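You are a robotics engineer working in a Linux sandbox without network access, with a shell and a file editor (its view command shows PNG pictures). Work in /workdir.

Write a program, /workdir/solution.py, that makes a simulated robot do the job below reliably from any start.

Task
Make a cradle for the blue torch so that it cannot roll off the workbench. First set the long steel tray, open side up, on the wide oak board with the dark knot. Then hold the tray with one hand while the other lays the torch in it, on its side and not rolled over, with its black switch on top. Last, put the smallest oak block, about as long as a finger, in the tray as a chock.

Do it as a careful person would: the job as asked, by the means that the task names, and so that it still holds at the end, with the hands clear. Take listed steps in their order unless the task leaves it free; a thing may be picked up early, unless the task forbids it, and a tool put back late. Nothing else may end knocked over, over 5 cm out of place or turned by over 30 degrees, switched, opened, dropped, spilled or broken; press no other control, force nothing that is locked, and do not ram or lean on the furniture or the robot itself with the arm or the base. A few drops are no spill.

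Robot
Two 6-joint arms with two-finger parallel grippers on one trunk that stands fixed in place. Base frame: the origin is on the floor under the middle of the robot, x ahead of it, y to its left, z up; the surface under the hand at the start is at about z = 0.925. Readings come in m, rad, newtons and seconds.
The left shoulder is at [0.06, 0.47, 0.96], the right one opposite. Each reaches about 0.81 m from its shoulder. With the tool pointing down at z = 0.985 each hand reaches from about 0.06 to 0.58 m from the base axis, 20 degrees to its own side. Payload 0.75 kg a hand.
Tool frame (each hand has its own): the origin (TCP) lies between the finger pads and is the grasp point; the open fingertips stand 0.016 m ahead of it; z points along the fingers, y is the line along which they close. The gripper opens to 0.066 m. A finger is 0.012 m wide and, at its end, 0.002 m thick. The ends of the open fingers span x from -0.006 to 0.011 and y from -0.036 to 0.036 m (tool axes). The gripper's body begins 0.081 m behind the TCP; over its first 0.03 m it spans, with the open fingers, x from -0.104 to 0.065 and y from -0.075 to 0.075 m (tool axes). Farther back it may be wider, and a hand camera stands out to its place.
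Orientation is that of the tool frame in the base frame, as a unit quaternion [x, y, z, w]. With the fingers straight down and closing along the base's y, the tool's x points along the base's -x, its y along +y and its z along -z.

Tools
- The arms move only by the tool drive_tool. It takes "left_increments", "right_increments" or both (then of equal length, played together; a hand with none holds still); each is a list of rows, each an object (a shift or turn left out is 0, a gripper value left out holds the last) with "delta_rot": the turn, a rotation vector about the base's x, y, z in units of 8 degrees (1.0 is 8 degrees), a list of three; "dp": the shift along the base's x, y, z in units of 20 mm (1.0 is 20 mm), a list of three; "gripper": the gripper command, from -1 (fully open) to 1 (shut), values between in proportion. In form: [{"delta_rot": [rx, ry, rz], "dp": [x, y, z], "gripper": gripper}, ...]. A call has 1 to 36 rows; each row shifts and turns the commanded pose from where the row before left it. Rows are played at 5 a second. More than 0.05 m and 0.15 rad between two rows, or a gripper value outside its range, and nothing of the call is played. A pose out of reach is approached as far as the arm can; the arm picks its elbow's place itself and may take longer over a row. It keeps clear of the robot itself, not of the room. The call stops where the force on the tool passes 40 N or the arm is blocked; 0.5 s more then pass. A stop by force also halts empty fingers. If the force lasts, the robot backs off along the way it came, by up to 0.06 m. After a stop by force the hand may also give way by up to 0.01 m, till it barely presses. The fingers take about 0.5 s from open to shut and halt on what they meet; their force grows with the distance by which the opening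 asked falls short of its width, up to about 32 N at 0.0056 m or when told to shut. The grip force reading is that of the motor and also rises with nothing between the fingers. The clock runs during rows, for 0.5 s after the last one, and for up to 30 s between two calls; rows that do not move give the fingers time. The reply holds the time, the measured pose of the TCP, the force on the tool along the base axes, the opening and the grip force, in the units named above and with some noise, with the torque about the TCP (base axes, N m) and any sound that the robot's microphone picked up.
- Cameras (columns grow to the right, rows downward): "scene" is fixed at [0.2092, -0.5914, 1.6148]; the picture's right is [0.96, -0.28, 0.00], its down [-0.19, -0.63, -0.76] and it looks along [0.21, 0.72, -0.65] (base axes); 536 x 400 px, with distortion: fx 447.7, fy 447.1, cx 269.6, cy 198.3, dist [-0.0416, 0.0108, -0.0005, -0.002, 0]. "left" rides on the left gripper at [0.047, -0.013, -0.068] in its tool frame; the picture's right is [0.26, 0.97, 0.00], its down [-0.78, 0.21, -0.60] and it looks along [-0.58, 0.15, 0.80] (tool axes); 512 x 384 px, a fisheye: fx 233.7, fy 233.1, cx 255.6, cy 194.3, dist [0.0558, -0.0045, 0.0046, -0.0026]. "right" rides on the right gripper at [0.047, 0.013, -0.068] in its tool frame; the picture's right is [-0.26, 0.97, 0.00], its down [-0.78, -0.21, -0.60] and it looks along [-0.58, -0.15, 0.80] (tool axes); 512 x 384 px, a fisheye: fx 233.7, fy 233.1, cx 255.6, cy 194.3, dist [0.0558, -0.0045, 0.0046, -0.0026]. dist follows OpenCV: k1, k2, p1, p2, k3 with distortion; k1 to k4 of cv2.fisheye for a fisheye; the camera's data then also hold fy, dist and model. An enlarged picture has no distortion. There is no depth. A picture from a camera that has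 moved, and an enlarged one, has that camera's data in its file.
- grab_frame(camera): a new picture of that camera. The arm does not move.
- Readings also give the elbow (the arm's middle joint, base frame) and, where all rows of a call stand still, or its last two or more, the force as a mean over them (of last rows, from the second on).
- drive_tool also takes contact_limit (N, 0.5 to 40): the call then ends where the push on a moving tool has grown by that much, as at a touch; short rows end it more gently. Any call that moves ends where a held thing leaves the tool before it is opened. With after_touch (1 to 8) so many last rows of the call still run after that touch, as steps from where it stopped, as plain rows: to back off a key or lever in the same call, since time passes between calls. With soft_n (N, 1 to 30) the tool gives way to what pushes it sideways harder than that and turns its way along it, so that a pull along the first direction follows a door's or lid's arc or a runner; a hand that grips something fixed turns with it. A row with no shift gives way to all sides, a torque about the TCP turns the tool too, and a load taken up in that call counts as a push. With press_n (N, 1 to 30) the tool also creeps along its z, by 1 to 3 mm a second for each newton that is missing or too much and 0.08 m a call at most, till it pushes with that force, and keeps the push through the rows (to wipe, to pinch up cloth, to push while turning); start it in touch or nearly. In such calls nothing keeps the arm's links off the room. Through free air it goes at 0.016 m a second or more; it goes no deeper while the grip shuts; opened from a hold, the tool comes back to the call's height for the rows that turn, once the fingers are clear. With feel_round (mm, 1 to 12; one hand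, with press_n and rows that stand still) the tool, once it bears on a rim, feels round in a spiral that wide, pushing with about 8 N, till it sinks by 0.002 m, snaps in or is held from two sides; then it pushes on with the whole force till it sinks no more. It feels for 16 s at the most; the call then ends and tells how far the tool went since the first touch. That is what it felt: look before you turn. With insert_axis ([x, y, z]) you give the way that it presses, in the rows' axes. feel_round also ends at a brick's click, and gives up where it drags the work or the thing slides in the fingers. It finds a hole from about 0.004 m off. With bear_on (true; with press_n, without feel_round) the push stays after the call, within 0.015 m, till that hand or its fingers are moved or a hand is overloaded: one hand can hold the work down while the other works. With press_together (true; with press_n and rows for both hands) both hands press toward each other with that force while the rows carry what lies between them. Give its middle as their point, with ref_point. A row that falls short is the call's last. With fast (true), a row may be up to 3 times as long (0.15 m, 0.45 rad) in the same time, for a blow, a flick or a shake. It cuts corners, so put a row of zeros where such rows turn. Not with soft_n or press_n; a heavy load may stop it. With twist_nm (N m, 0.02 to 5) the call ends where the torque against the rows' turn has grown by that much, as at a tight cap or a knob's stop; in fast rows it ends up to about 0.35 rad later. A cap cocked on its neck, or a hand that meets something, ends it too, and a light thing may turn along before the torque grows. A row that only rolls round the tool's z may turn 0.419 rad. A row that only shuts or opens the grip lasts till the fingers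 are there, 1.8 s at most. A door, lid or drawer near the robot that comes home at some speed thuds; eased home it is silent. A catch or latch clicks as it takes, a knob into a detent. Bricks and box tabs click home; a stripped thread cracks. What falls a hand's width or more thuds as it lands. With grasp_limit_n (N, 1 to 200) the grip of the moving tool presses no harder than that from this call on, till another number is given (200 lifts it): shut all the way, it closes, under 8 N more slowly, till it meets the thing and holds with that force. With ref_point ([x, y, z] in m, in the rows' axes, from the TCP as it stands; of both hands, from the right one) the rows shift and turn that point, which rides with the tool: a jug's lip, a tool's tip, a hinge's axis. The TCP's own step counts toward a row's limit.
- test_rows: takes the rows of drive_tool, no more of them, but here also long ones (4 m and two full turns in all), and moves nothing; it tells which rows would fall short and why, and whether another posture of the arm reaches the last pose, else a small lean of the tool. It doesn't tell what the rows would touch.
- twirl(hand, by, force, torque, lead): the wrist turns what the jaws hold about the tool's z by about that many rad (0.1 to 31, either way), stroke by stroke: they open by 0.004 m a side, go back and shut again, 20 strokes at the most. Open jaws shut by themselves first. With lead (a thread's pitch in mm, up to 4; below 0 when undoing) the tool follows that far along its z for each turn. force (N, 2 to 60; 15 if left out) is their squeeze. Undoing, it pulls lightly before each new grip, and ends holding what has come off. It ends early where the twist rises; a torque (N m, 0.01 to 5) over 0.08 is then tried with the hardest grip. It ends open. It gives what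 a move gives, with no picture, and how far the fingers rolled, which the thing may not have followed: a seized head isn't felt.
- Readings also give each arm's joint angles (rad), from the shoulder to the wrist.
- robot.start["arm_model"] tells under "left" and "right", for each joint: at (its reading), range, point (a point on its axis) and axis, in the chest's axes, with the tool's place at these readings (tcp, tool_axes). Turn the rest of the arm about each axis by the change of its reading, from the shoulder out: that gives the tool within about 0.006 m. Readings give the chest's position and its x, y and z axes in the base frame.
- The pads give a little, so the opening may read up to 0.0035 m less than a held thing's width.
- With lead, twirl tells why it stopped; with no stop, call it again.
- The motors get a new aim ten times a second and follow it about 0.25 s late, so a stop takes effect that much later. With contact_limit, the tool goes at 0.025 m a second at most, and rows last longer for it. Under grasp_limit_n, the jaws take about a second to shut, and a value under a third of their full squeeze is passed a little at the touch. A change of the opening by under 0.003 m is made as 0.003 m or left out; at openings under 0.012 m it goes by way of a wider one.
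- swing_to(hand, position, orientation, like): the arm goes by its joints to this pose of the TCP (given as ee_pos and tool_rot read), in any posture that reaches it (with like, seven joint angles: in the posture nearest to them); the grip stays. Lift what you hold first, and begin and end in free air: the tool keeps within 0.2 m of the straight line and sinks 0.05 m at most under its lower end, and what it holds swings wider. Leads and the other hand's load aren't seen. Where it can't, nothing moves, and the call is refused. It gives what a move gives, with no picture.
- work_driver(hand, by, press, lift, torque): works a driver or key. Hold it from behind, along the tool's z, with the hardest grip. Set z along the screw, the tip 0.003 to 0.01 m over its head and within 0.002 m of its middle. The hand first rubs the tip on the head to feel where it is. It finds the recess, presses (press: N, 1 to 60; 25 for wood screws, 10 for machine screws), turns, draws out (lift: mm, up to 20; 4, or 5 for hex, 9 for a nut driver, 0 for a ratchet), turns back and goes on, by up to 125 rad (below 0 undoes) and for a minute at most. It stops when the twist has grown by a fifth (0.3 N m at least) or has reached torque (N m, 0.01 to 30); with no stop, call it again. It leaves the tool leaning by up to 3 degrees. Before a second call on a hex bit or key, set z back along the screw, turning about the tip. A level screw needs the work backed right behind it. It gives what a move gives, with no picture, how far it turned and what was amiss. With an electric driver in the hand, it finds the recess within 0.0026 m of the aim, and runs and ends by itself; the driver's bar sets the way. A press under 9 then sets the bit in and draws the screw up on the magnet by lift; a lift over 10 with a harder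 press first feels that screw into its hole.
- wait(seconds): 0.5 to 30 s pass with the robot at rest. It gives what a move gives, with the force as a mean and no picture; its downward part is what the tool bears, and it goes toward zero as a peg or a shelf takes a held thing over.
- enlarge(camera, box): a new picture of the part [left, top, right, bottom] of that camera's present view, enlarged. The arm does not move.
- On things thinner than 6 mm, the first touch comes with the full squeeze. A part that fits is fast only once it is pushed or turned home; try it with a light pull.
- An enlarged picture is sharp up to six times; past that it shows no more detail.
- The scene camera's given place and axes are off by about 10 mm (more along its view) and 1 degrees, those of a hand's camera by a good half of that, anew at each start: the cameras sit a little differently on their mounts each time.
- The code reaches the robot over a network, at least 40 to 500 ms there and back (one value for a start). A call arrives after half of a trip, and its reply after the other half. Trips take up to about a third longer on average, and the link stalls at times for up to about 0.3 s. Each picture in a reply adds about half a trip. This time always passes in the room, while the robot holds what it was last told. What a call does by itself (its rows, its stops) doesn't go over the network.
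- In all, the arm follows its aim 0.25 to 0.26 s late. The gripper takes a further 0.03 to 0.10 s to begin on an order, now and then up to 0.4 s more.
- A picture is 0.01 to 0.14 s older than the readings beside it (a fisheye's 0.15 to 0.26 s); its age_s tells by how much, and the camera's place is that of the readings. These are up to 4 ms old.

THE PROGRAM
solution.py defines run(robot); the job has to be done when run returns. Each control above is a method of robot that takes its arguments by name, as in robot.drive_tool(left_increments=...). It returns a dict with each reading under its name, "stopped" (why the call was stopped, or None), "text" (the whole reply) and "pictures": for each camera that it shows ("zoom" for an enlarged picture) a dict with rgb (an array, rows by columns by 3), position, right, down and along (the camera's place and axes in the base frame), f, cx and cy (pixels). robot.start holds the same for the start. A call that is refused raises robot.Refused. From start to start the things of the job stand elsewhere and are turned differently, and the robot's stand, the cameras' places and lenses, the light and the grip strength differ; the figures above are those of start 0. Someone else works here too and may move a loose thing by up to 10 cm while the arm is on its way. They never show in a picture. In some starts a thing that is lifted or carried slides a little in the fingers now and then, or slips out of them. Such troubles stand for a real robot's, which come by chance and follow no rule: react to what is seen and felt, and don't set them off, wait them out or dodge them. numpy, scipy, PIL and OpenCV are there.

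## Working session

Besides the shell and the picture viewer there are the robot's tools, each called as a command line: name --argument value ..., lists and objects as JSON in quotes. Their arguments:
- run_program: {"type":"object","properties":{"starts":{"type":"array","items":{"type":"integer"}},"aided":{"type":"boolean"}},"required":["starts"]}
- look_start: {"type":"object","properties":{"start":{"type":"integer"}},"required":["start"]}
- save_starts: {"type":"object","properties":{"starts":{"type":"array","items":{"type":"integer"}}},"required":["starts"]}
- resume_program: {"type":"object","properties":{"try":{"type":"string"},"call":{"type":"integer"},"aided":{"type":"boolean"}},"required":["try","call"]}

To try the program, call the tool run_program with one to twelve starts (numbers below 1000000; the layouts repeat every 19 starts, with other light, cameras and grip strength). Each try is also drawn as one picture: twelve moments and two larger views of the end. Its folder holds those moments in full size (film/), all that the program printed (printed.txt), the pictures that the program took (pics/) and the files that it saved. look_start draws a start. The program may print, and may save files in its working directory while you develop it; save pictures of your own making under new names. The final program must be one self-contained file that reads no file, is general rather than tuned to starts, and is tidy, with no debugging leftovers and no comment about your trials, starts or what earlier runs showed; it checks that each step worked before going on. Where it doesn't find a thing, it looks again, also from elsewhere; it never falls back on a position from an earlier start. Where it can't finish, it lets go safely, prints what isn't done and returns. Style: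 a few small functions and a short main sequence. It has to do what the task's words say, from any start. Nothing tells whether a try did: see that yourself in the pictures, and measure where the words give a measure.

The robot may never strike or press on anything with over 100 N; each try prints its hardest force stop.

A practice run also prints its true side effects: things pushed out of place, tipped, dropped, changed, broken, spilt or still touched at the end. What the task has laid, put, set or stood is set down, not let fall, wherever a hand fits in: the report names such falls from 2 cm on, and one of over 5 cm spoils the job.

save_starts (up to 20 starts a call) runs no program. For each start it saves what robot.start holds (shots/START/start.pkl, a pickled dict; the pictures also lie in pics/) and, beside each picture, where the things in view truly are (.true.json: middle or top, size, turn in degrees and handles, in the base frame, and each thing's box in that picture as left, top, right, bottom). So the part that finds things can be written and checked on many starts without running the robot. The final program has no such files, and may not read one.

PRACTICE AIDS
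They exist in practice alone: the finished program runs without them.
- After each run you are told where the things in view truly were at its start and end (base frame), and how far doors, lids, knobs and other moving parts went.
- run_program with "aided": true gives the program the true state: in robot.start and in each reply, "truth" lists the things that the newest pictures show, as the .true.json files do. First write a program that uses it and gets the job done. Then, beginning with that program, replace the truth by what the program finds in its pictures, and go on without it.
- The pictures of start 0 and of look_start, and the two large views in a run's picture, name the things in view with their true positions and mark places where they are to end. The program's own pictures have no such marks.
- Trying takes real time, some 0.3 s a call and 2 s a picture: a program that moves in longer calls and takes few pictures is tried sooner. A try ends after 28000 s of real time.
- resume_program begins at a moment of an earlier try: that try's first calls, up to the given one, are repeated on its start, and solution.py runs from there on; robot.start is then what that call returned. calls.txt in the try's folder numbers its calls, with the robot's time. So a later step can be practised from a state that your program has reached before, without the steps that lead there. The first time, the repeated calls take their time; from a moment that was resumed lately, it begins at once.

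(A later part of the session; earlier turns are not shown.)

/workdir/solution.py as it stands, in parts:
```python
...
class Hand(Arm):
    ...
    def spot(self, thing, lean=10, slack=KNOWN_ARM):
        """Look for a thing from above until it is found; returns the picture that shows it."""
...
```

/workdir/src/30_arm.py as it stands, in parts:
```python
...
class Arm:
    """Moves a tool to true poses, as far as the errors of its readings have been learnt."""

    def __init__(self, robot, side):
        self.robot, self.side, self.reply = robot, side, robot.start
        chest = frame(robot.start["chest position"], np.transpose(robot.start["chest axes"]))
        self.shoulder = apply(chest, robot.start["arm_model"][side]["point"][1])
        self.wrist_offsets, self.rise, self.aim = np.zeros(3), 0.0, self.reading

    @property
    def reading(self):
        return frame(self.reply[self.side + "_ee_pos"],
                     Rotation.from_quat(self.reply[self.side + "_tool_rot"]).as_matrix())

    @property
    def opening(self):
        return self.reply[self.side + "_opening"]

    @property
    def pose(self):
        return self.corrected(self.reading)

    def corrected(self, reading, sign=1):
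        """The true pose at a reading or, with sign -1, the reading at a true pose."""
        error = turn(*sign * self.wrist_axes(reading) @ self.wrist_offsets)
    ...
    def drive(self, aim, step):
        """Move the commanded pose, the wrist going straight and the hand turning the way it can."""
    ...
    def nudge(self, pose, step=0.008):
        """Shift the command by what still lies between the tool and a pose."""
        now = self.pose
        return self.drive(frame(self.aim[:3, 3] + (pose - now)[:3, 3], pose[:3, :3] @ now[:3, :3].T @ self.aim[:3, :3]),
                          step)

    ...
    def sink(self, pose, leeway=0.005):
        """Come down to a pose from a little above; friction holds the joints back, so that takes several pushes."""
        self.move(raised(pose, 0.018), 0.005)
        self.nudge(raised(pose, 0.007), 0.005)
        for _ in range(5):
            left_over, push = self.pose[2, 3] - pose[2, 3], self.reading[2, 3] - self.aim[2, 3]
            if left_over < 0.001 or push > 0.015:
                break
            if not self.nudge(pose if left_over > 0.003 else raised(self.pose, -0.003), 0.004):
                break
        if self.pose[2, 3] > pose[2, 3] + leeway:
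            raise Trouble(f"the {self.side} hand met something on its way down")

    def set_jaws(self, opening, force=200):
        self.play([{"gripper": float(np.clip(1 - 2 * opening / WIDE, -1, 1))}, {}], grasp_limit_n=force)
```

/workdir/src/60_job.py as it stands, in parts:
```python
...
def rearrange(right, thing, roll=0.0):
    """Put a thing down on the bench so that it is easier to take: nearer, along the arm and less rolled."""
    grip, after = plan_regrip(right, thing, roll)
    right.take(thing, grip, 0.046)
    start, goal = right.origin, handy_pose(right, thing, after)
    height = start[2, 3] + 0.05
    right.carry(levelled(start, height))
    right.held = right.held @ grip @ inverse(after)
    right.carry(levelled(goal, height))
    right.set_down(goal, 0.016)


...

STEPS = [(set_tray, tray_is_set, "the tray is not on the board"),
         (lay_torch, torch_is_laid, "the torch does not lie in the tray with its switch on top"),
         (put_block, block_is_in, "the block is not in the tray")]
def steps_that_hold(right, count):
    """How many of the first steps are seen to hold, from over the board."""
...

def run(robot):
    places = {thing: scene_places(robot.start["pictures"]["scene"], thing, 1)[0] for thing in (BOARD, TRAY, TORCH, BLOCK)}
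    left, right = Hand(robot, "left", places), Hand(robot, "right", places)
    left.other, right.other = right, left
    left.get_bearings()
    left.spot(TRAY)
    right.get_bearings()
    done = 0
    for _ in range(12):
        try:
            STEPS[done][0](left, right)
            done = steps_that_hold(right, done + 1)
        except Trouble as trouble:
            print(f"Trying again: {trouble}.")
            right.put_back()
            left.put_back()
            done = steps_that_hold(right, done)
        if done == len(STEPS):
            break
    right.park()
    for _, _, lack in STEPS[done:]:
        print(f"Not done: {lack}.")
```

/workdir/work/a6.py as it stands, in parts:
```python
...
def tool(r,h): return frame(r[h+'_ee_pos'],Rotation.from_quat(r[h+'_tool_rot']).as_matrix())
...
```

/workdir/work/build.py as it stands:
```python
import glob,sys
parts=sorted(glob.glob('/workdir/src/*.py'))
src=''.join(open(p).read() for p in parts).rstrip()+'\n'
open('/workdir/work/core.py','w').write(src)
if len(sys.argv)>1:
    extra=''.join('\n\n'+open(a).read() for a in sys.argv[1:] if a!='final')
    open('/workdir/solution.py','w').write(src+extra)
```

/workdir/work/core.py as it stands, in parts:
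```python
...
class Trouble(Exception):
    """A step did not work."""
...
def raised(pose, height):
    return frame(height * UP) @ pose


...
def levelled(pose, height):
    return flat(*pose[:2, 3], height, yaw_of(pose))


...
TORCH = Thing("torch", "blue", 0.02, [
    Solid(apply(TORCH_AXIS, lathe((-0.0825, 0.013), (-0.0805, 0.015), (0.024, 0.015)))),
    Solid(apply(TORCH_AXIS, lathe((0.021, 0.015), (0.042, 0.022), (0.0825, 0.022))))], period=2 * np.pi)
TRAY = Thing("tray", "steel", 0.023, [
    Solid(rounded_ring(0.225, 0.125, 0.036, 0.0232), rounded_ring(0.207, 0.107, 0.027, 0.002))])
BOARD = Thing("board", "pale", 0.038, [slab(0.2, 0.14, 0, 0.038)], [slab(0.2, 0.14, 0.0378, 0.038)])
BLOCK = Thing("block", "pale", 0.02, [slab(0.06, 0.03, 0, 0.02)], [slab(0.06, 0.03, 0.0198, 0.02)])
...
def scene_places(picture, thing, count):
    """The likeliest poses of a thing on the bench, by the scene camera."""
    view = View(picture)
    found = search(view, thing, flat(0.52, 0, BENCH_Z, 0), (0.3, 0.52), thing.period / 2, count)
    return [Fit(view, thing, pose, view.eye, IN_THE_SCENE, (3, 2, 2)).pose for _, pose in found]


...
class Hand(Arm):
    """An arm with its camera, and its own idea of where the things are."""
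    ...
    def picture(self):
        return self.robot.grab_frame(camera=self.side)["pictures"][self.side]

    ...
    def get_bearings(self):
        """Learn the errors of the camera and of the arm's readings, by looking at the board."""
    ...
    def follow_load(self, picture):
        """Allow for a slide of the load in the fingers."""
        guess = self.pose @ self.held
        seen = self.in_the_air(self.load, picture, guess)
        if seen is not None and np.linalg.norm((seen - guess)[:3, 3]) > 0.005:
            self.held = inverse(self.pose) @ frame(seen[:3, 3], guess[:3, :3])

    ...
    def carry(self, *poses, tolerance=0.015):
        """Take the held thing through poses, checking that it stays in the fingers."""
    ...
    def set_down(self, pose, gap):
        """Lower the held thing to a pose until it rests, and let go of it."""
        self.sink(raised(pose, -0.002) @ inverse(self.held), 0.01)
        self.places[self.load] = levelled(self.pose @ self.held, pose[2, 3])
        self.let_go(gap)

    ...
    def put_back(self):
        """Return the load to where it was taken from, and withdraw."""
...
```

View /workdir/work/s.png

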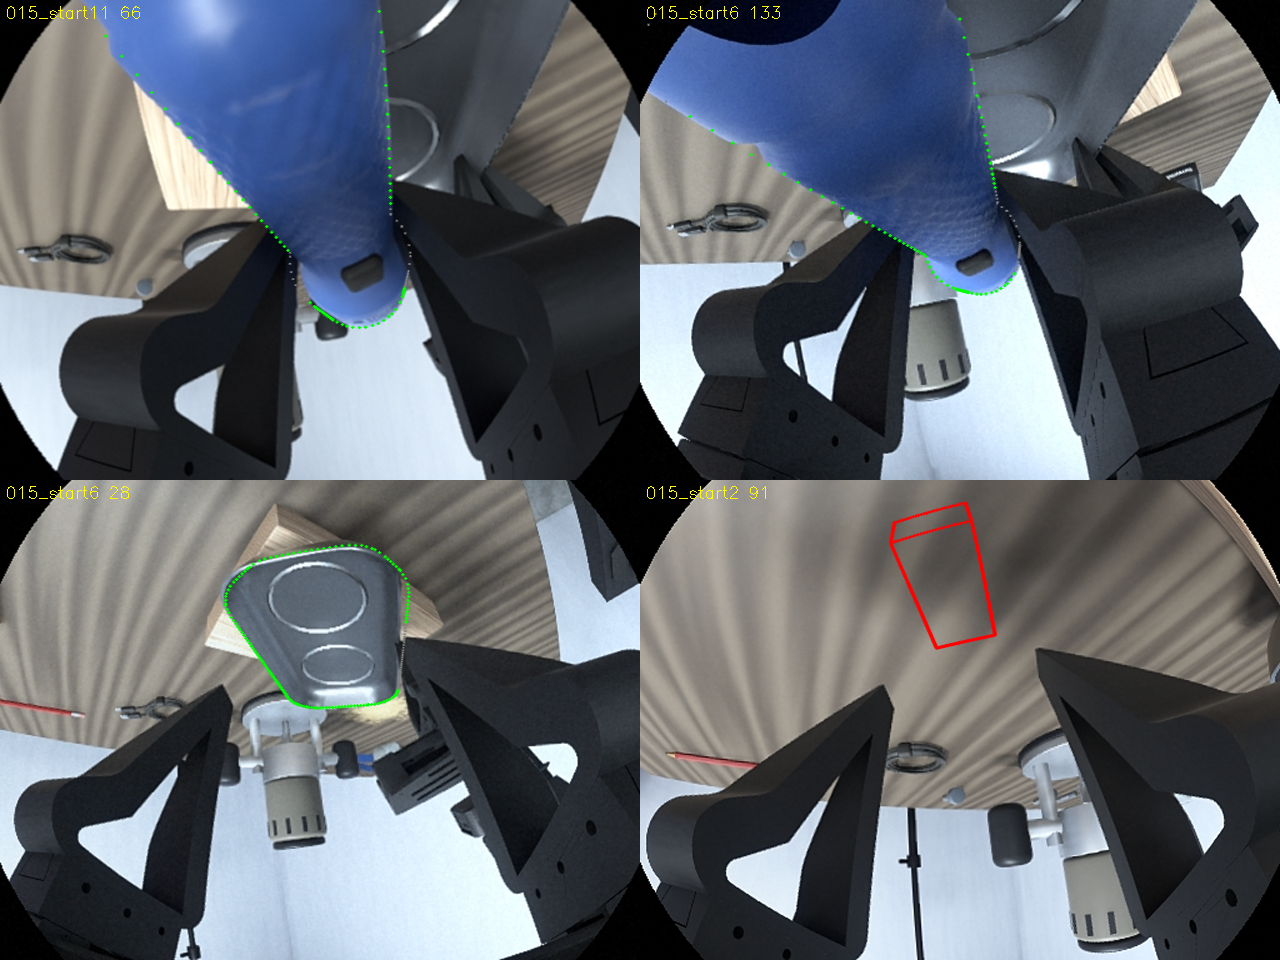

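```bash
cd /workdir; python3 - <<'E'
import re
p='src/30_arm.py'; s=open(p).read()
old=s[s.index("        for _ in range(5):\n            left_over, push"):s.index("    def set_jaws")]
new='''        for _ in range(5):
            left_over = self.pose[2, 3] - pose[2, 3]
            if left_over < 0.001 or self.push > 0.015:
                break
            self.nudge(pose if left_over > 0.003 else raised(self.pose, -0.003), 0.004)
        left_over = self.pose[2, 3] - pose[2, 3]
        if self.push > 0.01:
            self.drive(raised(self.aim, self.push - 0.004), 0.01)
        if left_over > leeway:
            raise Trouble(f"the {self.side} hand met something on its way down")

'''
s=s.replace(old,new)
s=s.replace('''    @property
    def pose(self):
''','''    @property
    def push(self):
        """How far the command lies below the tool."""
        return self.reading[2, 3] - self.aim[2, 3]

    @property
    def pose(self):
''')
open(p,'w').write(s)
p='src/60_job.py'; s=open(p).read()
s=s.replace('''    right.carry(levelled(goal, height))
    right.set_down(goal, 0.016)''','''    right.carry(levelled(goal, height))
    right.follow_load(right.picture())
    right.set_down(goal, 0.016)''')
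old=s[s.index("def run(robot):"):]
new='''def run(robot):
    places = {thing: scene_places(robot.start["pictures"]["scene"], thing, 1)[0] for thing in (BOARD, TRAY, TORCH, BLOCK)}
    left, right = Hand(robot, "left", places), Hand(robot, "right", places)
    left.other, right.other = right, left
    done = 0
    for _ in range(15):
        try:
            for hand in (left, right):
                if not hand.has_bearings:
                    hand.get_bearings()
            done = steps_that_hold(right, done)
            if done == len(STEPS):
                break
            STEPS[done][0](left, right)
            done += 1
        except (Trouble, robot.Refused) as trouble:
            print(f"Trying again: {trouble}.")
            right.put_back()
            left.put_back()
    right.put_back()
    for _, _, lack in STEPS[done:]:
        print(f"Not done: {lack}.")
'''
print(old)
E
cat work/layouts.py | head -30; python3 work/layouts.py 2>/dev/null | head -40
```

```text
def run(robot):
    places = {thing: scene_places(robot.start["pictures"]["scene"], thing, 1)[0] for thing in (BOARD, TRAY, TORCH, BLOCK)}
    left, right = Hand(robot, "left", places), Hand(robot, "right", places)
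    left.other, right.other = right, left
    left.get_bearings()
    left.spot(TRAY)
    right.get_bearings()
    done = 0
    for _ in range(12):
        try:
            STEPS[done][0](left, right)
            done = steps_that_hold(right, done + 1)
        except Trouble as trouble:
            print(f"Trying again: {trouble}.")
            right.put_back()
            left.put_back()
            done = steps_that_hold(right, done)
        if done == len(STEPS):
            break
    right.park()
    for _, _, lack in STEPS[done:]:
        print(f"Not done: {lack}.")

import json,glob,numpy as np,pickle
def layout(s):
    o={}
    for f in glob.glob(f'/workdir/shots/{s}/pics/*.true.json'):
        for t in json.load(open(f))['things']:
            if 'centre' in t: o[t['name']]=t
    return o
if __name__=='__main__':
  for s in range(19):
    o=layout(s); d=pickle.load(open(f'/workdir/shots/{s}/start.pkl','rb'))
    print(s,*[f"{n[:5]} {o[n]['centre'][0]:.3f},{o[n]['centre'][1]:.3f},{o[n]['yaw']:.0f}" for n in ['magnetic parts tray','thick oak sample','torch','oak scrap'] if n in o],'L',np.round(d['left_ee_pos'],2),'R',np.round(d['right_ee_pos'],2),sep=' | ')
  for t in layout(0).values(): print({k:v for k,v in t.items() if k in('name','centre','size','yaw','foot_top_z')})
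0 | magne 0.521,0.148,-90 | thick 0.477,-0.034,-94 | torch 0.374,-0.212,-150 | oak s 0.556,-0.220,-77 | L | [0.27 0.64 1.13] | R | [ 0.26 -0.13  1.14]
1 | magne 0.571,0.298,-90 | thick 0.510,0.068,94 | torch 0.436,-0.185,120 | oak s 0.606,-0.176,106 | L | [0.23 0.67 1.13] | R | [ 0.27 -0.1   1.13]
2 | magne 0.521,0.148,-90 | thick 0.419,-0.037,3 | torch 0.365,-0.317,-20 | oak s 0.584,-0.166,-144 | L | [0.27 0.63 1.13] | R | [ 0.27 -0.12  1.14]
3 | magne 0.521,0.248,-90 | thick 0.485,0.065,90 | torch 0.378,-0.247,25 | oak s 0.469,-0.101,61 | L | [0.3  0.19 1.14] | R | [ 0.27 -0.1   1.14]
4 | magne 0.521,0.248,-90 | thick 0.449,0.060,82 | torch 0.405,-0.176,-104 | oak s 0.650,-0.211,-5 | L | [0.3  0.19 1.14] | R | [ 0.26 -0.12  1.14]
5 | magne 0.571,0.248,-90 | thick 0.450,0.046,74 | torch 0.511,-0.217,-55 | oak s 0.623,-0.274,-26 | L | [0.25 0.66 1.13] | R | [ 0.27 -0.1   1.14]
6 | magne 0.521,0.248,-90 | thick 0.514,0.068,-178 | torch 0.374,-0.066,-73 | oak s 0.636,-0.269,-4 | L | [0.3  0.19 1.14] | R | [ 0.28 -0.08  1.13]
7 | magne 0.521,0.248,-90 | thick 0.484,0.036,-99 | torch 0.349,-0.125,12 | oak s 0.522,-0.174,-168 | L | [0.24 0.67 1.13] | R | [ 0.28 -0.06  1.13]
8 | magne 0.521,0.198,-90 | thick 0.461,-0.012,-75 | torch 0.490,-0.296,-17 | oak s 0.532,-0.166,72 | L | [0.26 0.65 1.13] | R | [ 0.26 -0.13  1.14]
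9 | magne 0.521,0.198,-90 | thick 0.483,0.025,-80 | torch 0.404,-0.284,-9 | oak s 0.563,-0.186,-108 | L | [0.26 0.65 1.13] | R | [ 0.27 -0.1   1.14]
10 | magne 0.521,0.248,-90 | thick 0.506,0.058,-15 | torch 0.363,-0.261,45 | oak s 0.593,-0.268,138 | L | [0.26 0.66 1.13] | R | [ 0.27 -0.12  1.14]
11 | magne 0.521,0.148,-90 | thick 0.496,-0.039,114 | torch 0.421,-0.333,16 | oak s 0.684,-0.283,77 | L | [0.28 0.62 1.13] | R | [ 0.26 -0.14  1.14]
12 | magne 0.521,0.148,-90 | thick 0.524,-0.069,-5 | torch 0.346,-0.213,25 | oak s 0.513,-0.299,46 | L | [0.28 0.63 1.13] | R | [ 0.3  -0.18  1.17]
13 | magne 0.521,0.248,-90 | thick 0.484,0.047,131 | torch 0.380,-0.159,20 | oak s 0.623,-0.277,-125 | L | [0.25 0.66 1.15] | R | [ 0.28 -0.08  1.13]
14 | magne 0.521,0.248,-90 | thick 0.457,0.048,-106 | torch 0.407,-0.169,46 | oak s 0.636,-0.215,107 | L | [0.31 0.17 1.14] | R | [ 0.27 -0.09  1.13]
15 | magne 0.521,0.148,-90 | thick 0.470,-0.051,80 | torch 0.463,-0.306,76 | oak s 0.669,-0.192,-37 | L | [0.27 0.63 1.13] | R | [ 0.3  -0.2   1.17]
16 | magne 0.521,0.148,-90 | thick 0.453,-0.041,104 | torch 0.390,-0.272,23 | oak s 0.615,-0.243,17 | L | [0.27 0.63 1.13] | R | [ 0.26 -0.12  1.14]
17 | magne 0.521,0.298,-90 | thick 0.530,0.096,-90 | torch 0.408,-0.088,141 | oak s 0.571,-0.167,-134 | L | [0.22 0.68 1.13] | R | [ 0.28 -0.06  1.13]
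18 | magne 0.521,0.248,-90 | thick 0.478,0.049,-102 | torch 0.421,-0.226,3 | oak s 0.594,-0.112,114 | L | [0.24 0.67 1.13] | R | [ 0.28 -0.08  1.13]
{'name': 'magnetic parts tray', 'centre': [0.521, 0.148, 0.937], 'size': [0.125, 0.225, 0.024], 'yaw': -90.0, 'foot_top_z': [0.925, 0.949]}
{'name': 'thick oak sample', 'centre': [0.477, -0.034, 0.944], 'size': [0.14, 0.2, 0.038], 'yaw': -94.0, 'foot_top_z': [0.925, 0.963]}
{'name': 'torch', 'centre': [0.374, -0.212, 0.947], 'size': [0.167, 0.044, 0.044], 'yaw': -150.0, 'foot_top_z': [0.925, 0.969]}
{'name': 'oak scrap', 'centre': [0.556, -0.22, 0.935], 'size': [0.06, 0.03, 0.02], 'yaw': -77.0, 'foot_top_z': [0.925, 0.945]}
{'name': 'box of wood screws', 'centre': [0.465, 0.476, 0.951], 'size': [0.112, 0.072, 0.052], 'yaw': -90.0, 'foot_top_z': [0.925, 0.977]}
{'name': 'long oak offcut', 'centre': [0.593, 0.633, 0.944], 'size': [0.09, 0.26, 0.038], 'yaw': -104.0, 'foot_top_z': [0.925, 0.963]}
{'name': 'orbital sander', 'centre': [0.586, 0.391, 0.995], 'size': [0.193, 0.125, 0.14], 'yaw': 50.0, 'foot_top_z': [0.925, 1.065]}
```

```bash
cd /workdir; python3 - <<'E'
p='src/60_job.py'; s=open(p).read()
s=s.replace('''    right.carry(levelled(goal, height))
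    right.set_down(goal, 0.016)''','''    right.carry(levelled(goal, height))
    right.follow_load(right.picture())
    right.set_down(goal, 0.016)''')
old=s[s.index("def run(robot):"):]
new='''def try_next_step(left, right, done):
    """Try the first step that is not done; tells how many steps hold afterwards."""
    try:
        STEPS[done][0](left, right)
        return steps_that_hold(right, done + 1)
    except Trouble as trouble:
        print(f"Trying again: {trouble}.")
        right.put_back()
        left.put_back()
        return steps_that_hold(right, done)


def run(robot):
    scene = robot.start["pictures"]["scene"]
    places = {thing: scene_places(scene, thing, 1)[0] for thing in (BOARD, TRAY, TORCH, BLOCK)}
    left, right = Hand(robot, "left", places), Hand(robot, "right", places)
    left.other, right.other = right, left
    done = 0
    try:
        left.get_bearings()
        left.spot(TRAY)
        right.get_bearings()
        for _ in range(ATTEMPTS):
            if done < len(STEPS):
                done = try_next_step(left, right, done)
    except (Trouble, robot.Refused) as trouble:
        print(f"Giving up: {trouble}.")
        left.put_back()
    right.put_back()
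    for _, _, lack in STEPS[done:]:
        print(f"Not done: {lack}.")
'''
s=s.replace(old,new)
s=s.replace('''STEPS = [(set_tray''','''ATTEMPTS = 15
STEPS = [(set_tray''')
open(p,'w').write(s)
E
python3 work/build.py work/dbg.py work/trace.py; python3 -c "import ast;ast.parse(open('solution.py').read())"
```

```text
(no output)
```

run_program --starts '[3,5,7,10,13,14,15,8,25,36,31,29]' --aided true

```text
start 3: the program ran to its end; ended at 195 s after 112 calls; force stops 0; side effects: none; picture: runs/016_start3/film.png
truly, at the start (base frame, m): magnetic parts tray middle [0.521, 0.248, 0.937], turned -90.0 degrees; thick oak sample middle [0.485, 0.065, 0.944], turned 90.0 degrees; torch middle [0.378, -0.247, 0.947], turned 25.0 degrees; magnet tray top [0.521, 0.248, 0.929], turned -90.0 degrees; oak scrap middle [0.469, -0.101, 0.935], turned 61.0 degrees; orbital sander middle [0.586, 0.491, 0.995], turned 50.0 degrees
truly, at the end (base frame, m): magnetic parts tray middle [0.469, 0.061, 0.975], turned -48.0 degrees; thick oak sample middle [0.485, 0.065, 0.944], turned 90.0 degrees; torch middle [0.48, 0.043, 0.989], turned 44.0 degrees; magnet tray top [0.469, 0.061, 0.967], turned -48.0 degrees; oak scrap middle [0.424, 0.05, 0.977], turned 41.0 degrees; orbital sander middle [0.586, 0.491, 0.995], turned 50.0 degrees

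calls 112 clock 194.5 real 244

start 5: the program ran to its end; ended at 356 s after 189 calls; force stops 0; side effects: none; picture: runs/016_start5/film.png
truly, at the start (base frame, m): magnetic parts tray middle [0.571, 0.248, 0.937], turned -90.0 degrees; thick oak sample middle [0.45, 0.046, 0.944], turned 74.0 degrees; torch middle [0.511, -0.217, 0.947], turned -55.0 degrees; magnet tray top [0.571, 0.248, 0.929], turned -90.0 degrees; oak scrap middle [0.623, -0.274, 0.935], turned -26.0 degrees; box of wood screws middle [0.515, 0.576, 0.951], turned -90.0 degrees; orbital sander middle [0.636, 0.491, 0.995], turned 50.0 degrees; long oak offcut middle [0.642, 0.733, 0.944], turned -104.0 degrees
truly, at the end (base frame, m): magnetic parts tray middle [0.448, 0.044, 0.975], turned -51.0 degrees; thick oak sample middle [0.45, 0.046, 0.944], turned 74.0 degrees; torch middle [0.456, 0.028, 0.989], turned 42.0 degrees; magnet tray top [0.448, 0.044, 0.967], turned -51.0 degrees; oak scrap middle [0.398, 0.043, 0.977], turned 40.0 degrees; orbital sander middle [0.636, 0.491, 0.995], turned 50.0 degrees; box of wood screws middle [0.515, 0.576, 0.951], turned -90.0 degrees
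   STOP 24 stopped in row 7 (left hand): the held thing left the tool; the commanded pose is now the measured one | Trying again: the tray slipped out of the fingers. |    STOP 118 stopped in row 9 (right hand): the held thing left the tool; the commanded pose is now the measured one | Trying again: the block slipped out of the fingers. | Trying again: the right hand missed the block.
calls 189 clock 355.6 real 403

start 7: the program ran to its end; ended at 261 s after 140 calls; force stops 0; side effects: none; picture: runs/016_start7/film.png
truly, at the start (base frame, m): magnetic parts tray middle [0.521, 0.248, 0.937], turned -90.0 degrees; thick oak sample middle [0.484, 0.036, 0.944], turned -99.0 degrees; torch middle [0.349, -0.125, 0.947], turned 12.0 degrees; magnet tray top [0.521, 0.248, 0.929], turned -90.0 degrees; oak scrap middle [0.522, -0.174, 0.935], turned -168.0 degrees; box of wood screws middle [0.465, 0.576, 0.951], turned -90.0 degrees; long oak offcut middle [0.593, 0.733, 0.944], turned -104.0 degrees; orbital sander middle [0.586, 0.491, 0.995], turned 50.0 degrees
truly, at the end (base frame, m): magnetic parts tray middle [0.484, 0.032, 0.975], turned -50.0 degrees; thick oak sample middle [0.484, 0.036, 0.944], turned -99.0 degrees; torch middle [0.493, 0.017, 0.989], turned 43.0 degrees; magnet tray top [0.484, 0.032, 0.967], turned -50.0 degrees; oak scrap middle [0.433, 0.025, 0.977], turned -140.0 degrees; orbital sander middle [0.586, 0.491, 0.995], turned 50.0 degrees
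Trying again: the right hand met something on its way down.
calls 140 clock 261.0 real 316

start 10: the program ran to its end; ended at 216 s after 109 calls; force stops 0; side effects: none; picture: runs/016_start10/film.png
truly, at the start (base frame, m): magnetic parts tray middle [0.521, 0.248, 0.937], turned -90.0 degrees; thick oak sample middle [0.506, 0.058, 0.944], turned -15.0 degrees; torch middle [0.363, -0.261, 0.947], turned 45.0 degrees; magnet tray top [0.521, 0.248, 0.929], turned -90.0 degrees; oak scrap middle [0.593, -0.268, 0.935], turned 138.0 degrees; box of wood screws middle [0.465, 0.576, 0.951], turned -90.0 degrees; orbital sander middle [0.586, 0.491, 0.995], turned 50.0 degrees; long oak offcut middle [0.592, 0.733, 0.944], turned -104.0 degrees
truly, at the end (base frame, m): magnetic parts tray middle [0.5, 0.042, 0.975], turned -37.0 degrees; thick oak sample middle [0.506, 0.058, 0.944], turned -15.0 degrees; torch middle [0.519, 0.024, 0.989], turned 53.0 degrees; magnet tray top [0.5, 0.042, 0.967], turned -37.0 degrees; oak scrap middle [0.461, 0.023, 0.977], turned -128.0 degrees; orbital sander middle [0.586, 0.491, 0.995], turned 50.0 degrees; box of wood screws middle [0.465, 0.576, 0.951], turned -90.0 degrees

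calls 109 clock 216.3 real 269

start 13: the program ran to its end; ended at 246 s after 137 calls; force stops 1, the hardest at 40 N; side effects: none; picture: runs/016_start13/film.png
truly, at the start (base frame, m): magnetic parts tray middle [0.521, 0.248, 0.937], turned -90.0 degrees; thick oak sample middle [0.484, 0.047, 0.944], turned 131.0 degrees; torch middle [0.38, -0.159, 0.947], turned 20.0 degrees; magnet tray top [0.521, 0.248, 0.929], turned -90.0 degrees; oak scrap middle [0.623, -0.277, 0.935], turned -125.0 degrees; box of wood screws middle [0.465, 0.576, 0.951], turned -90.0 degrees; orbital sander middle [0.586, 0.491, 0.995], turned 50.0 degrees; long oak offcut middle [0.593, 0.733, 0.944], turned -104.0 degrees
truly, at the end (base frame, m): magnetic parts tray middle [0.487, 0.044, 0.975], turned -50.0 degrees; thick oak sample middle [0.484, 0.047, 0.944], turned 131.0 degrees; torch middle [0.496, 0.026, 0.989], turned 43.0 degrees; magnet tray top [0.487, 0.044, 0.967], turned -50.0 degrees; oak scrap middle [0.437, 0.038, 0.977], turned -140.0 degrees; orbital sander middle [0.586, 0.491, 0.995], turned 50.0 degrees
   STOP 24 stopped in row 4 (left hand): the force on the tool passed its limit at 40 N (the readings are from after the stop); the commanded pose is now the measured one | Trying again: the block is not where it was.
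calls 137 clock 245.9 real 306

start 14: the program ran to its end; ended at 328 s after 171 calls; force stops 0; side effects: none; picture: runs/016_start14/film.png
truly, at the start (base frame, m): magnetic parts tray middle [0.521, 0.248, 0.937], turned -90.0 degrees; thick oak sample middle [0.457, 0.048, 0.944], turned -106.0 degrees; torch middle [0.407, -0.169, 0.947], turned 46.0 degrees; magnet tray top [0.521, 0.248, 0.929], turned -90.0 degrees; oak scrap middle [0.636, -0.215, 0.935], turned 107.0 degrees; orbital sander middle [0.586, 0.491, 0.995], turned 50.0 degrees; wood router middle [0.744, 0.164, 1.039], turned -70.0 degrees
truly, at the end (base frame, m): magnetic parts tray middle [0.455, 0.046, 0.975], turned -50.0 degrees; thick oak sample middle [0.457, 0.048, 0.944], turned -106.0 degrees; torch middle [0.47, 0.027, 0.989], turned 43.0 degrees; magnet tray top [0.455, 0.046, 0.967], turned -50.0 degrees; oak scrap middle [0.41, 0.038, 0.977], turned -139.0 degrees; orbital sander middle [0.586, 0.491, 0.995], turned 50.0 degrees; box of wood screws middle [0.465, 0.576, 0.951], turned -90.0 degrees
   STOP 24 stopped in row 3 (left hand): the held thing left the tool; the commanded pose is now the measured one | Trying again: the tray slipped out of the fingers. | [118] plan regrip x9 hd155 p34 r-9 -> x11 hd180 p34 r-9
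calls 171 clock 327.8 real 388

start 15: the program ran to its end; ended at 260 s after 139 calls; force stops 0; side effects: none; picture: runs/016_start15/film.png
truly, at the start (base frame, m): magnetic parts tray middle [0.521, 0.148, 0.937], turned -90.0 degrees; thick oak sample middle [0.47, -0.051, 0.944], turned 80.0 degrees; torch middle [0.463, -0.306, 0.947], turned 76.0 degrees; magnet tray top [0.521, 0.148, 0.929], turned -90.0 degrees; oak scrap middle [0.669, -0.192, 0.935], turned -37.0 degrees; box of wood screws middle [0.465, 0.476, 0.951], turned -90.0 degrees; long oak offcut middle [0.593, 0.633, 0.944], turned -104.0 degrees; orbital sander middle [0.586, 0.391, 0.995], turned 50.0 degrees
truly, at the end (base frame, m): magnetic parts tray middle [0.459, -0.042, 0.975], turned -60.0 degrees; thick oak sample middle [0.47, -0.051, 0.944], turned 80.0 degrees; torch middle [0.466, -0.06, 0.989], turned 32.0 degrees; magnet tray top [0.459, -0.042, 0.967], turned -60.0 degrees; oak scrap middle [0.412, -0.035, 0.977], turned 30.0 degrees; box of wood screws middle [0.465, 0.476, 0.951], turned -90.0 degrees; orbital sander middle [0.586, 0.391, 0.995], turned 50.0 degrees
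[88] plan regrip x-11 hd13 p35 r20 -> x-13 hd1 p35 r20
calls 139 clock 259.4 real 392

start 8: the program ran to its end; ended at 412 s after 232 calls; force stops 0; side effects: none; picture: runs/016_start8/film.png
truly, at the start (base frame, m): magnetic parts tray middle [0.521, 0.198, 0.937], turned -90.0 degrees; thick oak sample middle [0.461, -0.012, 0.944], turned -75.0 degrees; torch middle [0.49, -0.296, 0.947], turned -17.0 degrees; magnet tray top [0.521, 0.198, 0.929], turned -90.0 degrees; oak scrap middle [0.532, -0.166, 0.935], turned 72.0 degrees; box of wood screws middle [0.465, 0.526, 0.951], turned -90.0 degrees; long oak offcut middle [0.593, 0.683, 0.944], turned -104.0 degrees; orbital sander middle [0.586, 0.441, 0.995], turned 50.0 degrees
truly, at the end (base frame, m): magnetic parts tray middle [0.459, -0.009, 0.975], turned -40.0 degrees; thick oak sample middle [0.461, -0.012, 0.944], turned -75.0 degrees; torch middle [0.47, -0.029, 0.989], turned 51.0 degrees; magnet tray top [0.459, -0.009, 0.967], turned -40.0 degrees; oak scrap middle [0.411, -0.026, 0.977], turned 50.0 degrees; orbital sander middle [0.586, 0.441, 0.995], turned 50.0 degrees; box of wood screws middle [0.465, 0.526, 0.951], turned -90.0 degrees
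   STOP 26 stopped in row 7 (left hand): the held thing left the tool; the commanded pose is now the measured one | Trying again: the tray slipped out of the fingers. | Trying again: the torch is not where it was. | [88] plan regrip x8 hd-0 p0 r-20 -> x8 hd-0 p0 r20 |    STOP 137 stopped in row 8 (right hand): the held thing left the tool; the commanded pose is now the measured one | Trying again: the torch slipped out of the fingers.
calls 232 clock 412.3 real 580

start 25: the program ran to its end; ended at 236 s after 142 calls; force stops 0; side effects: none; picture: runs/016_start25/film.png
truly, at the start (base frame, m): magnetic parts tray middle [0.521, 0.248, 0.937], turned -90.0 degrees; thick oak sample middle [0.514, 0.068, 0.944], turned -178.0 degrees; torch middle [0.374, -0.066, 0.947], turned -73.0 degrees; magnet tray top [0.521, 0.248, 0.929], turned -90.0 degrees; oak scrap middle [0.636, -0.269, 0.935], turned -4.0 degrees; orbital sander middle [0.586, 0.491, 0.995], turned 50.0 degrees
truly, at the end (base frame, m): magnetic parts tray middle [0.507, 0.056, 0.975], turned -40.0 degrees; thick oak sample middle [0.514, 0.068, 0.944], turned -178.0 degrees; torch middle [0.523, 0.046, 0.989], turned 52.0 degrees; magnet tray top [0.507, 0.056, 0.967], turned -40.0 degrees; oak scrap middle [0.466, 0.051, 0.977], turned 49.0 degrees; orbital sander middle [0.586, 0.491, 0.995], turned 50.0 degrees
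[42] plan regrip x8 hd-0 p0 r-2 -> x8 hd-0 p0 r2
calls 142 clock 236.3 real 300

start 36: the program ran to its end; ended at 680 s after 353 calls; force stops 3, the hardest at 40 N; side effects: none; picture: runs/016_start36/film.png
truly, at the start (base frame, m): magnetic parts tray middle [0.521, 0.298, 0.937], turned -90.0 degrees; thick oak sample middle [0.53, 0.096, 0.944], turned -90.0 degrees; torch middle [0.408, -0.088, 0.947], turned 141.0 degrees; magnet tray top [0.521, 0.298, 0.929], turned -90.0 degrees; oak scrap middle [0.571, -0.167, 0.935], turned -134.0 degrees
truly, at the end (base frame, m): magnetic parts tray middle [0.509, 0.087, 0.975], turned -61.0 degrees; thick oak sample middle [0.53, 0.096, 0.944], turned -90.0 degrees; torch middle [0.507, 0.069, 0.989], turned 34.0 degrees; magnet tray top [0.509, 0.087, 0.967], turned -61.0 degrees; oak scrap middle [0.453, 0.09, 0.977], turned -150.0 degrees; orbital sander middle [0.586, 0.541, 0.995], turned 50.0 degrees; box of wood screws middle [0.465, 0.626, 0.951], turned -90.0 degrees
| [163] plan regrip x8 hd-0 p0 r-21 -> x8 hd-0 p0 r21 | Trying again: the left hand met something on its way down. | Trying again: the left hand met something on its way down. |    STOP 302 stopped in row 7 (right hand): the force on the tool passed its limit at 40 N (the readings are from after the stop); the commanded pose is now the measured one |    STOP 305 stopped in row 3 (right hand): the force on the tool passed its limit at 40 N (the readings are from after the stop); the commanded pose is now the measured one |    STOP 310 stopped in row 5 (right hand): the force on the tool passed its limit at 40 N (the readings are from after the stop); the commanded pose is now the measured one
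calls 353 clock 680.0 real 892

start 31: the program ran to its end; ended at 586 s after 319 calls; force stops 0; side effects: none; picture: runs/016_start31/film.png
truly, at the start (base frame, m): magnetic parts tray middle [0.521, 0.148, 0.937], turned -90.0 degrees; thick oak sample middle [0.524, -0.069, 0.944], turned -5.0 degrees; torch middle [0.346, -0.213, 0.947], turned 25.0 degrees; magnet tray top [0.521, 0.148, 0.929], turned -90.0 degrees; oak scrap middle [0.513, -0.299, 0.935], turned 46.0 degrees; box of wood screws middle [0.465, 0.476, 0.951], turned -90.0 degrees; long oak offcut middle [0.593, 0.633, 0.944], turned -104.0 degrees; orbital sander middle [0.586, 0.391, 0.995], turned 50.0 degrees
truly, at the end (base frame, m): magnetic parts tray middle [0.506, -0.033, 0.975], turned -78.0 degrees; thick oak sample middle [0.524, -0.069, 0.944], turned -5.0 degrees; torch middle [0.502, -0.058, 0.989], turned 12.0 degrees; magnet tray top [0.506, -0.033, 0.967], turned -78.0 degrees; oak scrap middle [0.463, -0.017, 0.977], turned 11.0 degrees; box of wood screws middle [0.465, 0.476, 0.951], turned -90.0 degrees; orbital sander middle [0.586, 0.391, 0.995], turned 50.0 degrees
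Trying again: the torch is not where it was. | [57] plan regrip x-20 hd-0 p0 r30 -> x-20 hd-0 p0 r-30 | [86] plan regrip x8 hd-0 p0 r18 -> x8 hd-0 p0 r-18 |    STOP 131 stopped in row 6 (right hand): the held thing left the tool; the commanded pose is now the measured one | Trying again: the torch slipped out of the fingers. | [159] plan regrip x-20 hd-0 p0 r30 -> x-20 hd-0 p0 r-30 | [191] plan regrip x-20 hd-0 p0 r30 -> x-20 hd-0 p0 r-30 | [221] plan regrip x-20 hd-0 p0 r30 -> x-20 hd-0 p0 r-30 |    STOP 235 stopped in row 6 (right hand): the held thing left the tool; the commanded pose is now the measured one | Trying again: the torch slipped out of the fingers.
calls 319 clock 585.6 real 728

start 29: the program ran to its end; ended at 192 s after 108 calls; force stops 0; side effects: none; picture: runs/016_start29/film.png
truly, at the start (base frame, m): magnetic parts tray middle [0.521, 0.248, 0.937], turned -90.0 degrees; thick oak sample middle [0.506, 0.058, 0.944], turned -15.0 degrees; torch middle [0.363, -0.261, 0.947], turned 45.0 degrees; magnet tray top [0.521, 0.248, 0.929], turned -90.0 degrees; oak scrap middle [0.593, -0.268, 0.935], turned 138.0 degrees; box of wood screws middle [0.465, 0.576, 0.951], turned -90.0 degrees; orbital sander middle [0.586, 0.491, 0.995], turned 50.0 degrees; long oak offcut middle [0.593, 0.733, 0.944], turned -104.0 degrees
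truly, at the end (base frame, m): magnetic parts tray middle [0.505, 0.041, 0.975], turned -38.0 degrees; thick oak sample middle [0.506, 0.058, 0.944], turned -15.0 degrees; torch middle [0.525, 0.024, 0.989], turned 54.0 degrees; magnet tray top [0.505, 0.041, 0.967], turned -38.0 degrees; oak scrap middle [0.471, 0.022, 0.977], turned -128.0 degrees; orbital sander middle [0.586, 0.491, 0.995], turned 50.0 degrees; box of wood screws middle [0.465, 0.576, 0.951], turned -90.0 degrees

calls 108 clock 192.2 real 297
```

```bash
cd /workdir; sed -n '/HOLD 1 of 1/,$p' runs/016_start36/trace.txt | grep -v "still board" | cut -c1-150
```

```text
[40] HOLD 1 of 1
[42] r find torch (0.409,-0.088,z0.925 y141 r0 p-0) m1.00 s1.00 st0.2 T(0.408,-0.088,z0.925 y141 t0)
[42] roll -1
[42] plan torch c1.2 x-12 x-16 hd0 p45 r-0 hold x50 hd-0 p0 r-20
[45] r find torch (0.406,-0.085,z0.925 y141 r0 p-0) m0.59 s1.00 st1.3 T(0.408,-0.088,z0.925 y141 t0)
[47] r find torch (0.404,-0.085,z0.925 y141 r0 p-0) m0.74 s1.00 st0.4 T(0.408,-0.088,z0.925 y141 t0)
[51] r down [-0.8  0.  -2.9]mm [0.  0.3 0. ]deg aim -2 open 0.0499
[52] r clasp torch 0.0281 rel [-15.4   0.4  20.5] x-15 hd0 p45 r-1
[55] l find tray (0.513,0.093,z0.963 y31 r0 p-0) m0.55 s0.99 st1.0 T(0.512,0.085,z0.963 y31 t0)
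[58] l find tray (0.513,0.092,z0.963 y31 r0 p-0) m0.41 s1.00 st0.4 T(0.512,0.085,z0.963 y31 t0)
[63] l down [-0.8  0.9 -2.3]mm [0.3 0.3 0. ]deg aim 2 open 0.0276
[64] l clasp tray 0.0029 rel [50.4 61.8 21.9] x50 hd0 p-0 r-20
   STOP 65 stopped in row 7 (right hand): the held thing left the tool; the commanded pose is now the measured one
[65] TROUBLE carry the torch slipped out of the fingers
Trying again: the torch slipped out of the fingers.
[77] r find tray (0.512,0.086,z0.963 y31 r0 p-0) m0.73 s0.78 st1.2 T(0.511,0.087,z0.963 y31 t0)
[77] HOLD 1 of 1
[79] r find torch (0.421,-0.098,z0.925 y142 r0 p-0) m0.94 s1.00 st0.4 T(0.419,-0.098,z0.925 y142 t0)
[79] roll -2
[79] plan torch c1.3 x-12 x-16 hd0 p45 r-0 hold x50 hd-0 p0 r-20
[82] r find torch (0.415,-0.094,z0.925 y143 r0 p-0) m0.57 s1.00 st0.8 T(0.419,-0.098,z0.925 y142 t0)
[84] r find torch (0.415,-0.094,z0.925 y142 r0 p-0) m0.73 s1.00 st0.8 T(0.419,-0.098,z0.925 y142 t0)
[88] r down [-1.4 -0.9  0.4]mm [-0.6  0.5  0.1]deg aim -4 open 0.0499
[89] r clasp torch 0.0293 rel [-15.4   1.5  24.3] x-15 hd0 p45 r-1
[92] l find tray (0.511,0.095,z0.963 y31 r0 p-0) m0.53 s0.97 st0.4 T(0.511,0.087,z0.963 y31 t0)
[95] l find tray (0.512,0.094,z0.963 y31 r0 p-0) m0.36 s0.87 st0.2 T(0.511,0.087,z0.963 y31 t0)
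[101] l down [-1.2  0.4 -1.7]mm [-0.1  0.   0.1]deg aim -4 open 0.0276
[102] l clasp tray 0.0029 rel [48.4 61.5 22.2] x48 hd0 p-0 r-20
   STOP 103 stopped in row 7 (right hand): the held thing left the tool; the commanded pose is now the measured one
[103] TROUBLE carry the torch slipped out of the fingers
Trying again: the torch slipped out of the fingers.
[117] r find tray (0.511,0.088,z0.963 y31 r0 p-0) m0.72 s0.77 st1.3 T(0.509,0.088,z0.963 y31 t0)
[117] HOLD 1 of 1
[119] r find torch (0.424,-0.103,z0.925 y140 r0 p-0) m0.92 s1.00 st0.4 T(0.422,-0.104,z0.925 y139 t0)
[119] roll -2
[119] plan torch c0.8 x-8 x-6 hd0 p45 r12 hold x50 hd-0 p0 r-20
[122] r find torch (0.420,-0.100,z0.925 y140 r0 p-0) m0.61 s1.00 st0.9 T(0.422,-0.104,z0.925 y139 t0)
[124] r find torch (0.420,-0.101,z0.925 y139 r0 p-0) m0.73 s1.00 st0.7 T(0.422,-0.104,z0.925 y139 t0)
[128] r down [-1.1 -0.6  0.4]mm [-0.4  0.5 -0.1]deg aim -4 open 0.0499
[129] r clasp torch 0.0288 rel [-6.   0.  26.4] x-6 hd-0 p45 r10
[133] l find tray (0.510,0.096,z0.963 y31 r0 p-0) m0.51 s0.97 st0.2 T(0.509,0.088,z0.963 y31 t0)
[136] l find tray (0.510,0.096,z0.963 y31 r0 p-0) m0.37 s0.88 st0.3 T(0.509,0.088,z0.963 y31 t0)
[144] l down [ 1.5 -0.3  6.5]mm [0.1 0.2 0.1]deg aim -10 open 0.0276
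[145] l clasp tray 0.0029 rel [51.6 59.9 30.5] x52 hd0 p0 r-20
   STOP 146 stopped in row 6 (right hand): the held thing left the tool; the commanded pose is now the measured one
[148] TROUBLE carry the torch slipped out of the fingers
Trying again: the torch slipped out of the fingers.
[161] r find tray (0.512,0.087,z0.963 y31 r0 p-0) m0.74 s0.79 st1.1 T(0.510,0.087,z0.963 y31 t0)
[161] HOLD 1 of 1
[163] r find torch (0.412,-0.115,z0.925 y140 r0 p-0) m0.91 s1.00 st0.4 T(0.409,-0.118,z0.914 y138 t36)
[163] roll -41
[163] plan torch c5.1 x-8 x-10 hd2 p46 r12 hold x50 hd-0 p0 r-20
[163] plan regrip x8 hd-0 p0 r-21 -> x8 hd-0 p0 r21
[167] r find torch (0.409,-0.116,z0.925 y140 r0 p-0) m0.54 s0.93 st0.3 T(0.409,-0.118,z0.914 y138 t36)
[169] r find torch (0.410,-0.117,z0.925 y140 r0 p-0) m0.55 s0.94 st0.1 T(0.409,-0.118,z0.914 y138 t36)
[173] r down [-1.3 -1.  -0.1]mm [-0.4  0.5  0.2]deg aim -4 open 0.0451
[174] r clasp torch 0.0281 rel [ 8.4  4.7 27.1] x8 hd0 p0 r-20
[174] handy (0.410,-0.117,z0.925 y30 r0 p-0)
[177] r air torch (0.407,-0.117,z0.984 y31 r-2 p2) guess (0.405,-0.120,z0.985 y32 r-2 p1) m0.42 s1.00 st0.3 T(0.401,-0.117,z0.978 y31 t3)
[181] r down [-1.3 -1.9 10.5]mm [-0.4  0.4  0.2]deg aim -5 open 0.0281
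[185] r find torch (0.403,-0.114,z0.925 y30 r0 p-0) m0.93 s1.00 st0.7 T(0.401,-0.115,z0.925 y30 t0)
[185] roll -4
[185] plan torch c1.5 x-12 x-17 hd0 p45 r-0 hold x50 hd-0 p0 r-20
[188] r find torch (0.408,-0.117,z0.925 y30 r0 p-0) m0.59 s0.99 st0.2 T(0.401,-0.115,z0.925 y30 t0)
[191] r find torch (0.408,-0.117,z0.925 y30 r0 p-0) m0.70 s0.97 st0.6 T(0.401,-0.115,z0.925 y30 t0)
[195] r down [-2.2  0.  -2.2]mm [-0.6  0.6  0. ]deg aim -2 open 0.0499
[196] r clasp torch 0.0281 rel [-18.8   1.6  21.8] x-19 hd1 p44 r-4
[200] l find tray (0.511,0.095,z0.963 y31 r0 p-0) m0.54 s1.00 st0.3 T(0.510,0.087,z0.963 y31 t0)
[203] l find tray (0.511,0.095,z0.963 y31 r0 p-0) m0.36 s0.91 st0.2 T(0.510,0.087,z0.963 y31 t0)
[208] TROUBLE sink the left hand met something on its way down
Trying again: the left hand met something on its way down.
[214] r down [ 0.7 -0.3  0.1]mm [ 0.1 -0.1 -0.1]deg aim -9 open 0.0281
[229] r find tray (0.516,0.089,z0.963 y31 r0 p-0) m0.69 s0.74 st0.4 T(0.510,0.087,z0.963 y31 t0)
[229] HOLD 1 of 1
[231] r find torch (0.404,-0.113,z0.925 y30 r0 p-0) m1.00 s1.00 st0.5 T(0.401,-0.113,z0.925 y30 t0)
[231] roll -3
[231] plan torch c1.5 x-12 x-16 hd0 p45 r-0 hold x50 hd-0 p0 r-20
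[234] r find torch (0.408,-0.115,z0.925 y30 r0 p-0) m0.59 s0.98 st0.4 T(0.401,-0.113,z0.925 y30 t0)
[237] r find torch (0.408,-0.116,z0.925 y30 r0 p-0) m0.70 s0.97 st0.4 T(0.401,-0.113,z0.925 y30 t0)
[240] r down [ 0.1  0.7 -0.8]mm [ 0.3 -0.3  0.1]deg aim -10 open 0.0499
[241] r clasp torch 0.0283 rel [-16.8   1.3  22.7] x-17 hd0 p45 r-3
[245] l find tray (0.511,0.095,z0.963 y31 r0 p-0) m0.53 s1.00 st0.2 T(0.510,0.087,z0.963 y31 t0)
[248] l find tray (0.511,0.095,z0.963 y31 r0 p-0) m0.39 s0.93 st0.1 T(0.510,0.087,z0.963 y31 t0)
[252] TROUBLE sink the left hand met something on its way down
Trying again: the left hand met something on its way down.
[258] r down [ 0.6 -0.7 -0.4]mm [ 0.1 -0.2  0.2]deg aim -8 open 0.0281
[272] r find tray (0.517,0.089,z0.963 y31 r0 p-0) m0.70 s0.75 st0.1 T(0.510,0.087,z0.963 y31 t0)
[272] HOLD 1 of 1
[274] r find torch (0.405,-0.113,z0.925 y30 r0 p-0) m1.00 s1.00 st0.5 T(0.401,-0.113,z0.925 y30 t0)
[274] roll -3
[274] plan torch c1.5 x-12 x-16 hd0 p45 r-0 hold x50 hd-0 p0 r-20
[277] r find torch (0.409,-0.115,z0.925 y30 r0 p-0) m0.59 s1.00 st0.2 T(0.401,-0.113,z0.925 y30 t0)
[280] r find torch (0.409,-0.115,z0.925 y30 r0 p-0) m0.71 s0.99 st0.6 T(0.401,-0.113,z0.925 y30 t0)
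[284] r down [-1.6 -0.9 -2.4]mm [-0.8  0.8 -0.1]deg aim -2 open 0.0499
[285] r clasp torch 0.0281 rel [-18.4   0.6  21.7] x-18 hd0 p44 r-4
[289] l find tray (0.510,0.095,z0.963 y31 r0 p-0) m0.53 s1.00 st0.2 T(0.510,0.087,z0.963 y31 t0)
[292] l find tray (0.511,0.095,z0.963 y31 r0 p-0) m0.40 s0.94 st0.1 T(0.510,0.087,z0.963 y31 t0)
[298] l down [-2.9  0.7 11.5]mm [-0.   0.3 -0.1]deg aim -12 open 0.0276
[299] l clasp tray 0.0029 rel [48.4 62.4 37.8] x48 hd-0 p-0 r-20
   STOP 302 stopped in row 7 (right hand): the force on the tool passed its limit at 40 N (the readings are from after the stop); the commanded pose i
[303] r air torch NO guess (0.513,0.061,z1.009 y34 r-2 p2)  T(0.505,0.062,z1.002 y34 t5)
   STOP 305 stopped in row 3 (right hand): the force on the tool passed its limit at 40 N (the readings are from after the stop); the commanded pose i
[307] r down [0.4 2.9 1. ]mm [-0.2  0.1  0.7]deg aim 19 open 0.0276
   STOP 310 stopped in row 5 (right hand): the force on the tool passed its limit at 40 N (the readings are from after the stop); the commanded pose i
[320] r find tray (0.518,0.087,z0.963 y30 r0 p-0) m0.57 s0.74 st0.1 T(0.511,0.085,z0.963 y30 t0)
[320] r find torch (0.512,0.065,z0.967 y35 r0 p-0) m0.98 s0.98 st0.6 T(0.509,0.068,z0.967 y34 t0)
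[320] roll -7
[320] HOLD 2 of 2
[322] r find block (0.574,-0.170,z0.925 y46 r0 p-0) m0.75 s0.75 st0.2 T(0.571,-0.167,z0.925 y-134 t0)
[322] plan block c1.4 x-13 hd-0 p45 r0
[325] r find block (0.575,-0.168,z0.925 y45 r0 p-0) m0.53 s1.00 st0.2 T(0.571,-0.167,z0.925 y-134 t0)
[328] r find block (0.575,-0.169,z0.925 y45 r0 p-0) m0.86 s0.90 st0.5 T(0.571,-0.167,z0.925 y-134 t0)
[332] r down [-2.6 -0.7 -2.4]mm [-0.2  0.9 -0. ]deg aim -1 open 0.0497
[333] r clasp block 0.0290 rel [-16.5   1.1  20.5] x-16 hd-0 p44 r0
[338] r air block (0.459,0.088,z1.010 y30 r-0 p0) guess (0.459,0.087,z1.008 y30 r-0 p0) m0.38 s0.90 st0.3 T(0.453,0.089,z1.010 y-151 t1)
[338] still tray True
[345] r down [-0.2 -0.7  0.8]mm [ 0.8 -0.4  0.3]deg aim 14 open 0.0290
[349] r find tray (0.516,0.088,z0.963 y29 r0 p-0) m0.58 s0.77 st0.5 T(0.509,0.087,z0.963 y29 t0)
[349] r find torch (0.510,0.065,z0.967 y34 r0 p-0) m0.95 s0.95 st0.4 T(0.507,0.069,z0.967 y34 t0)
[349] roll -7
[349] r find block (0.458,0.090,z0.967 y28 r0 p-0) m0.97 s0.97 st0.7 T(0.453,0.090,z0.967 y-150 t0)
[349] HOLD 3 of 3
```

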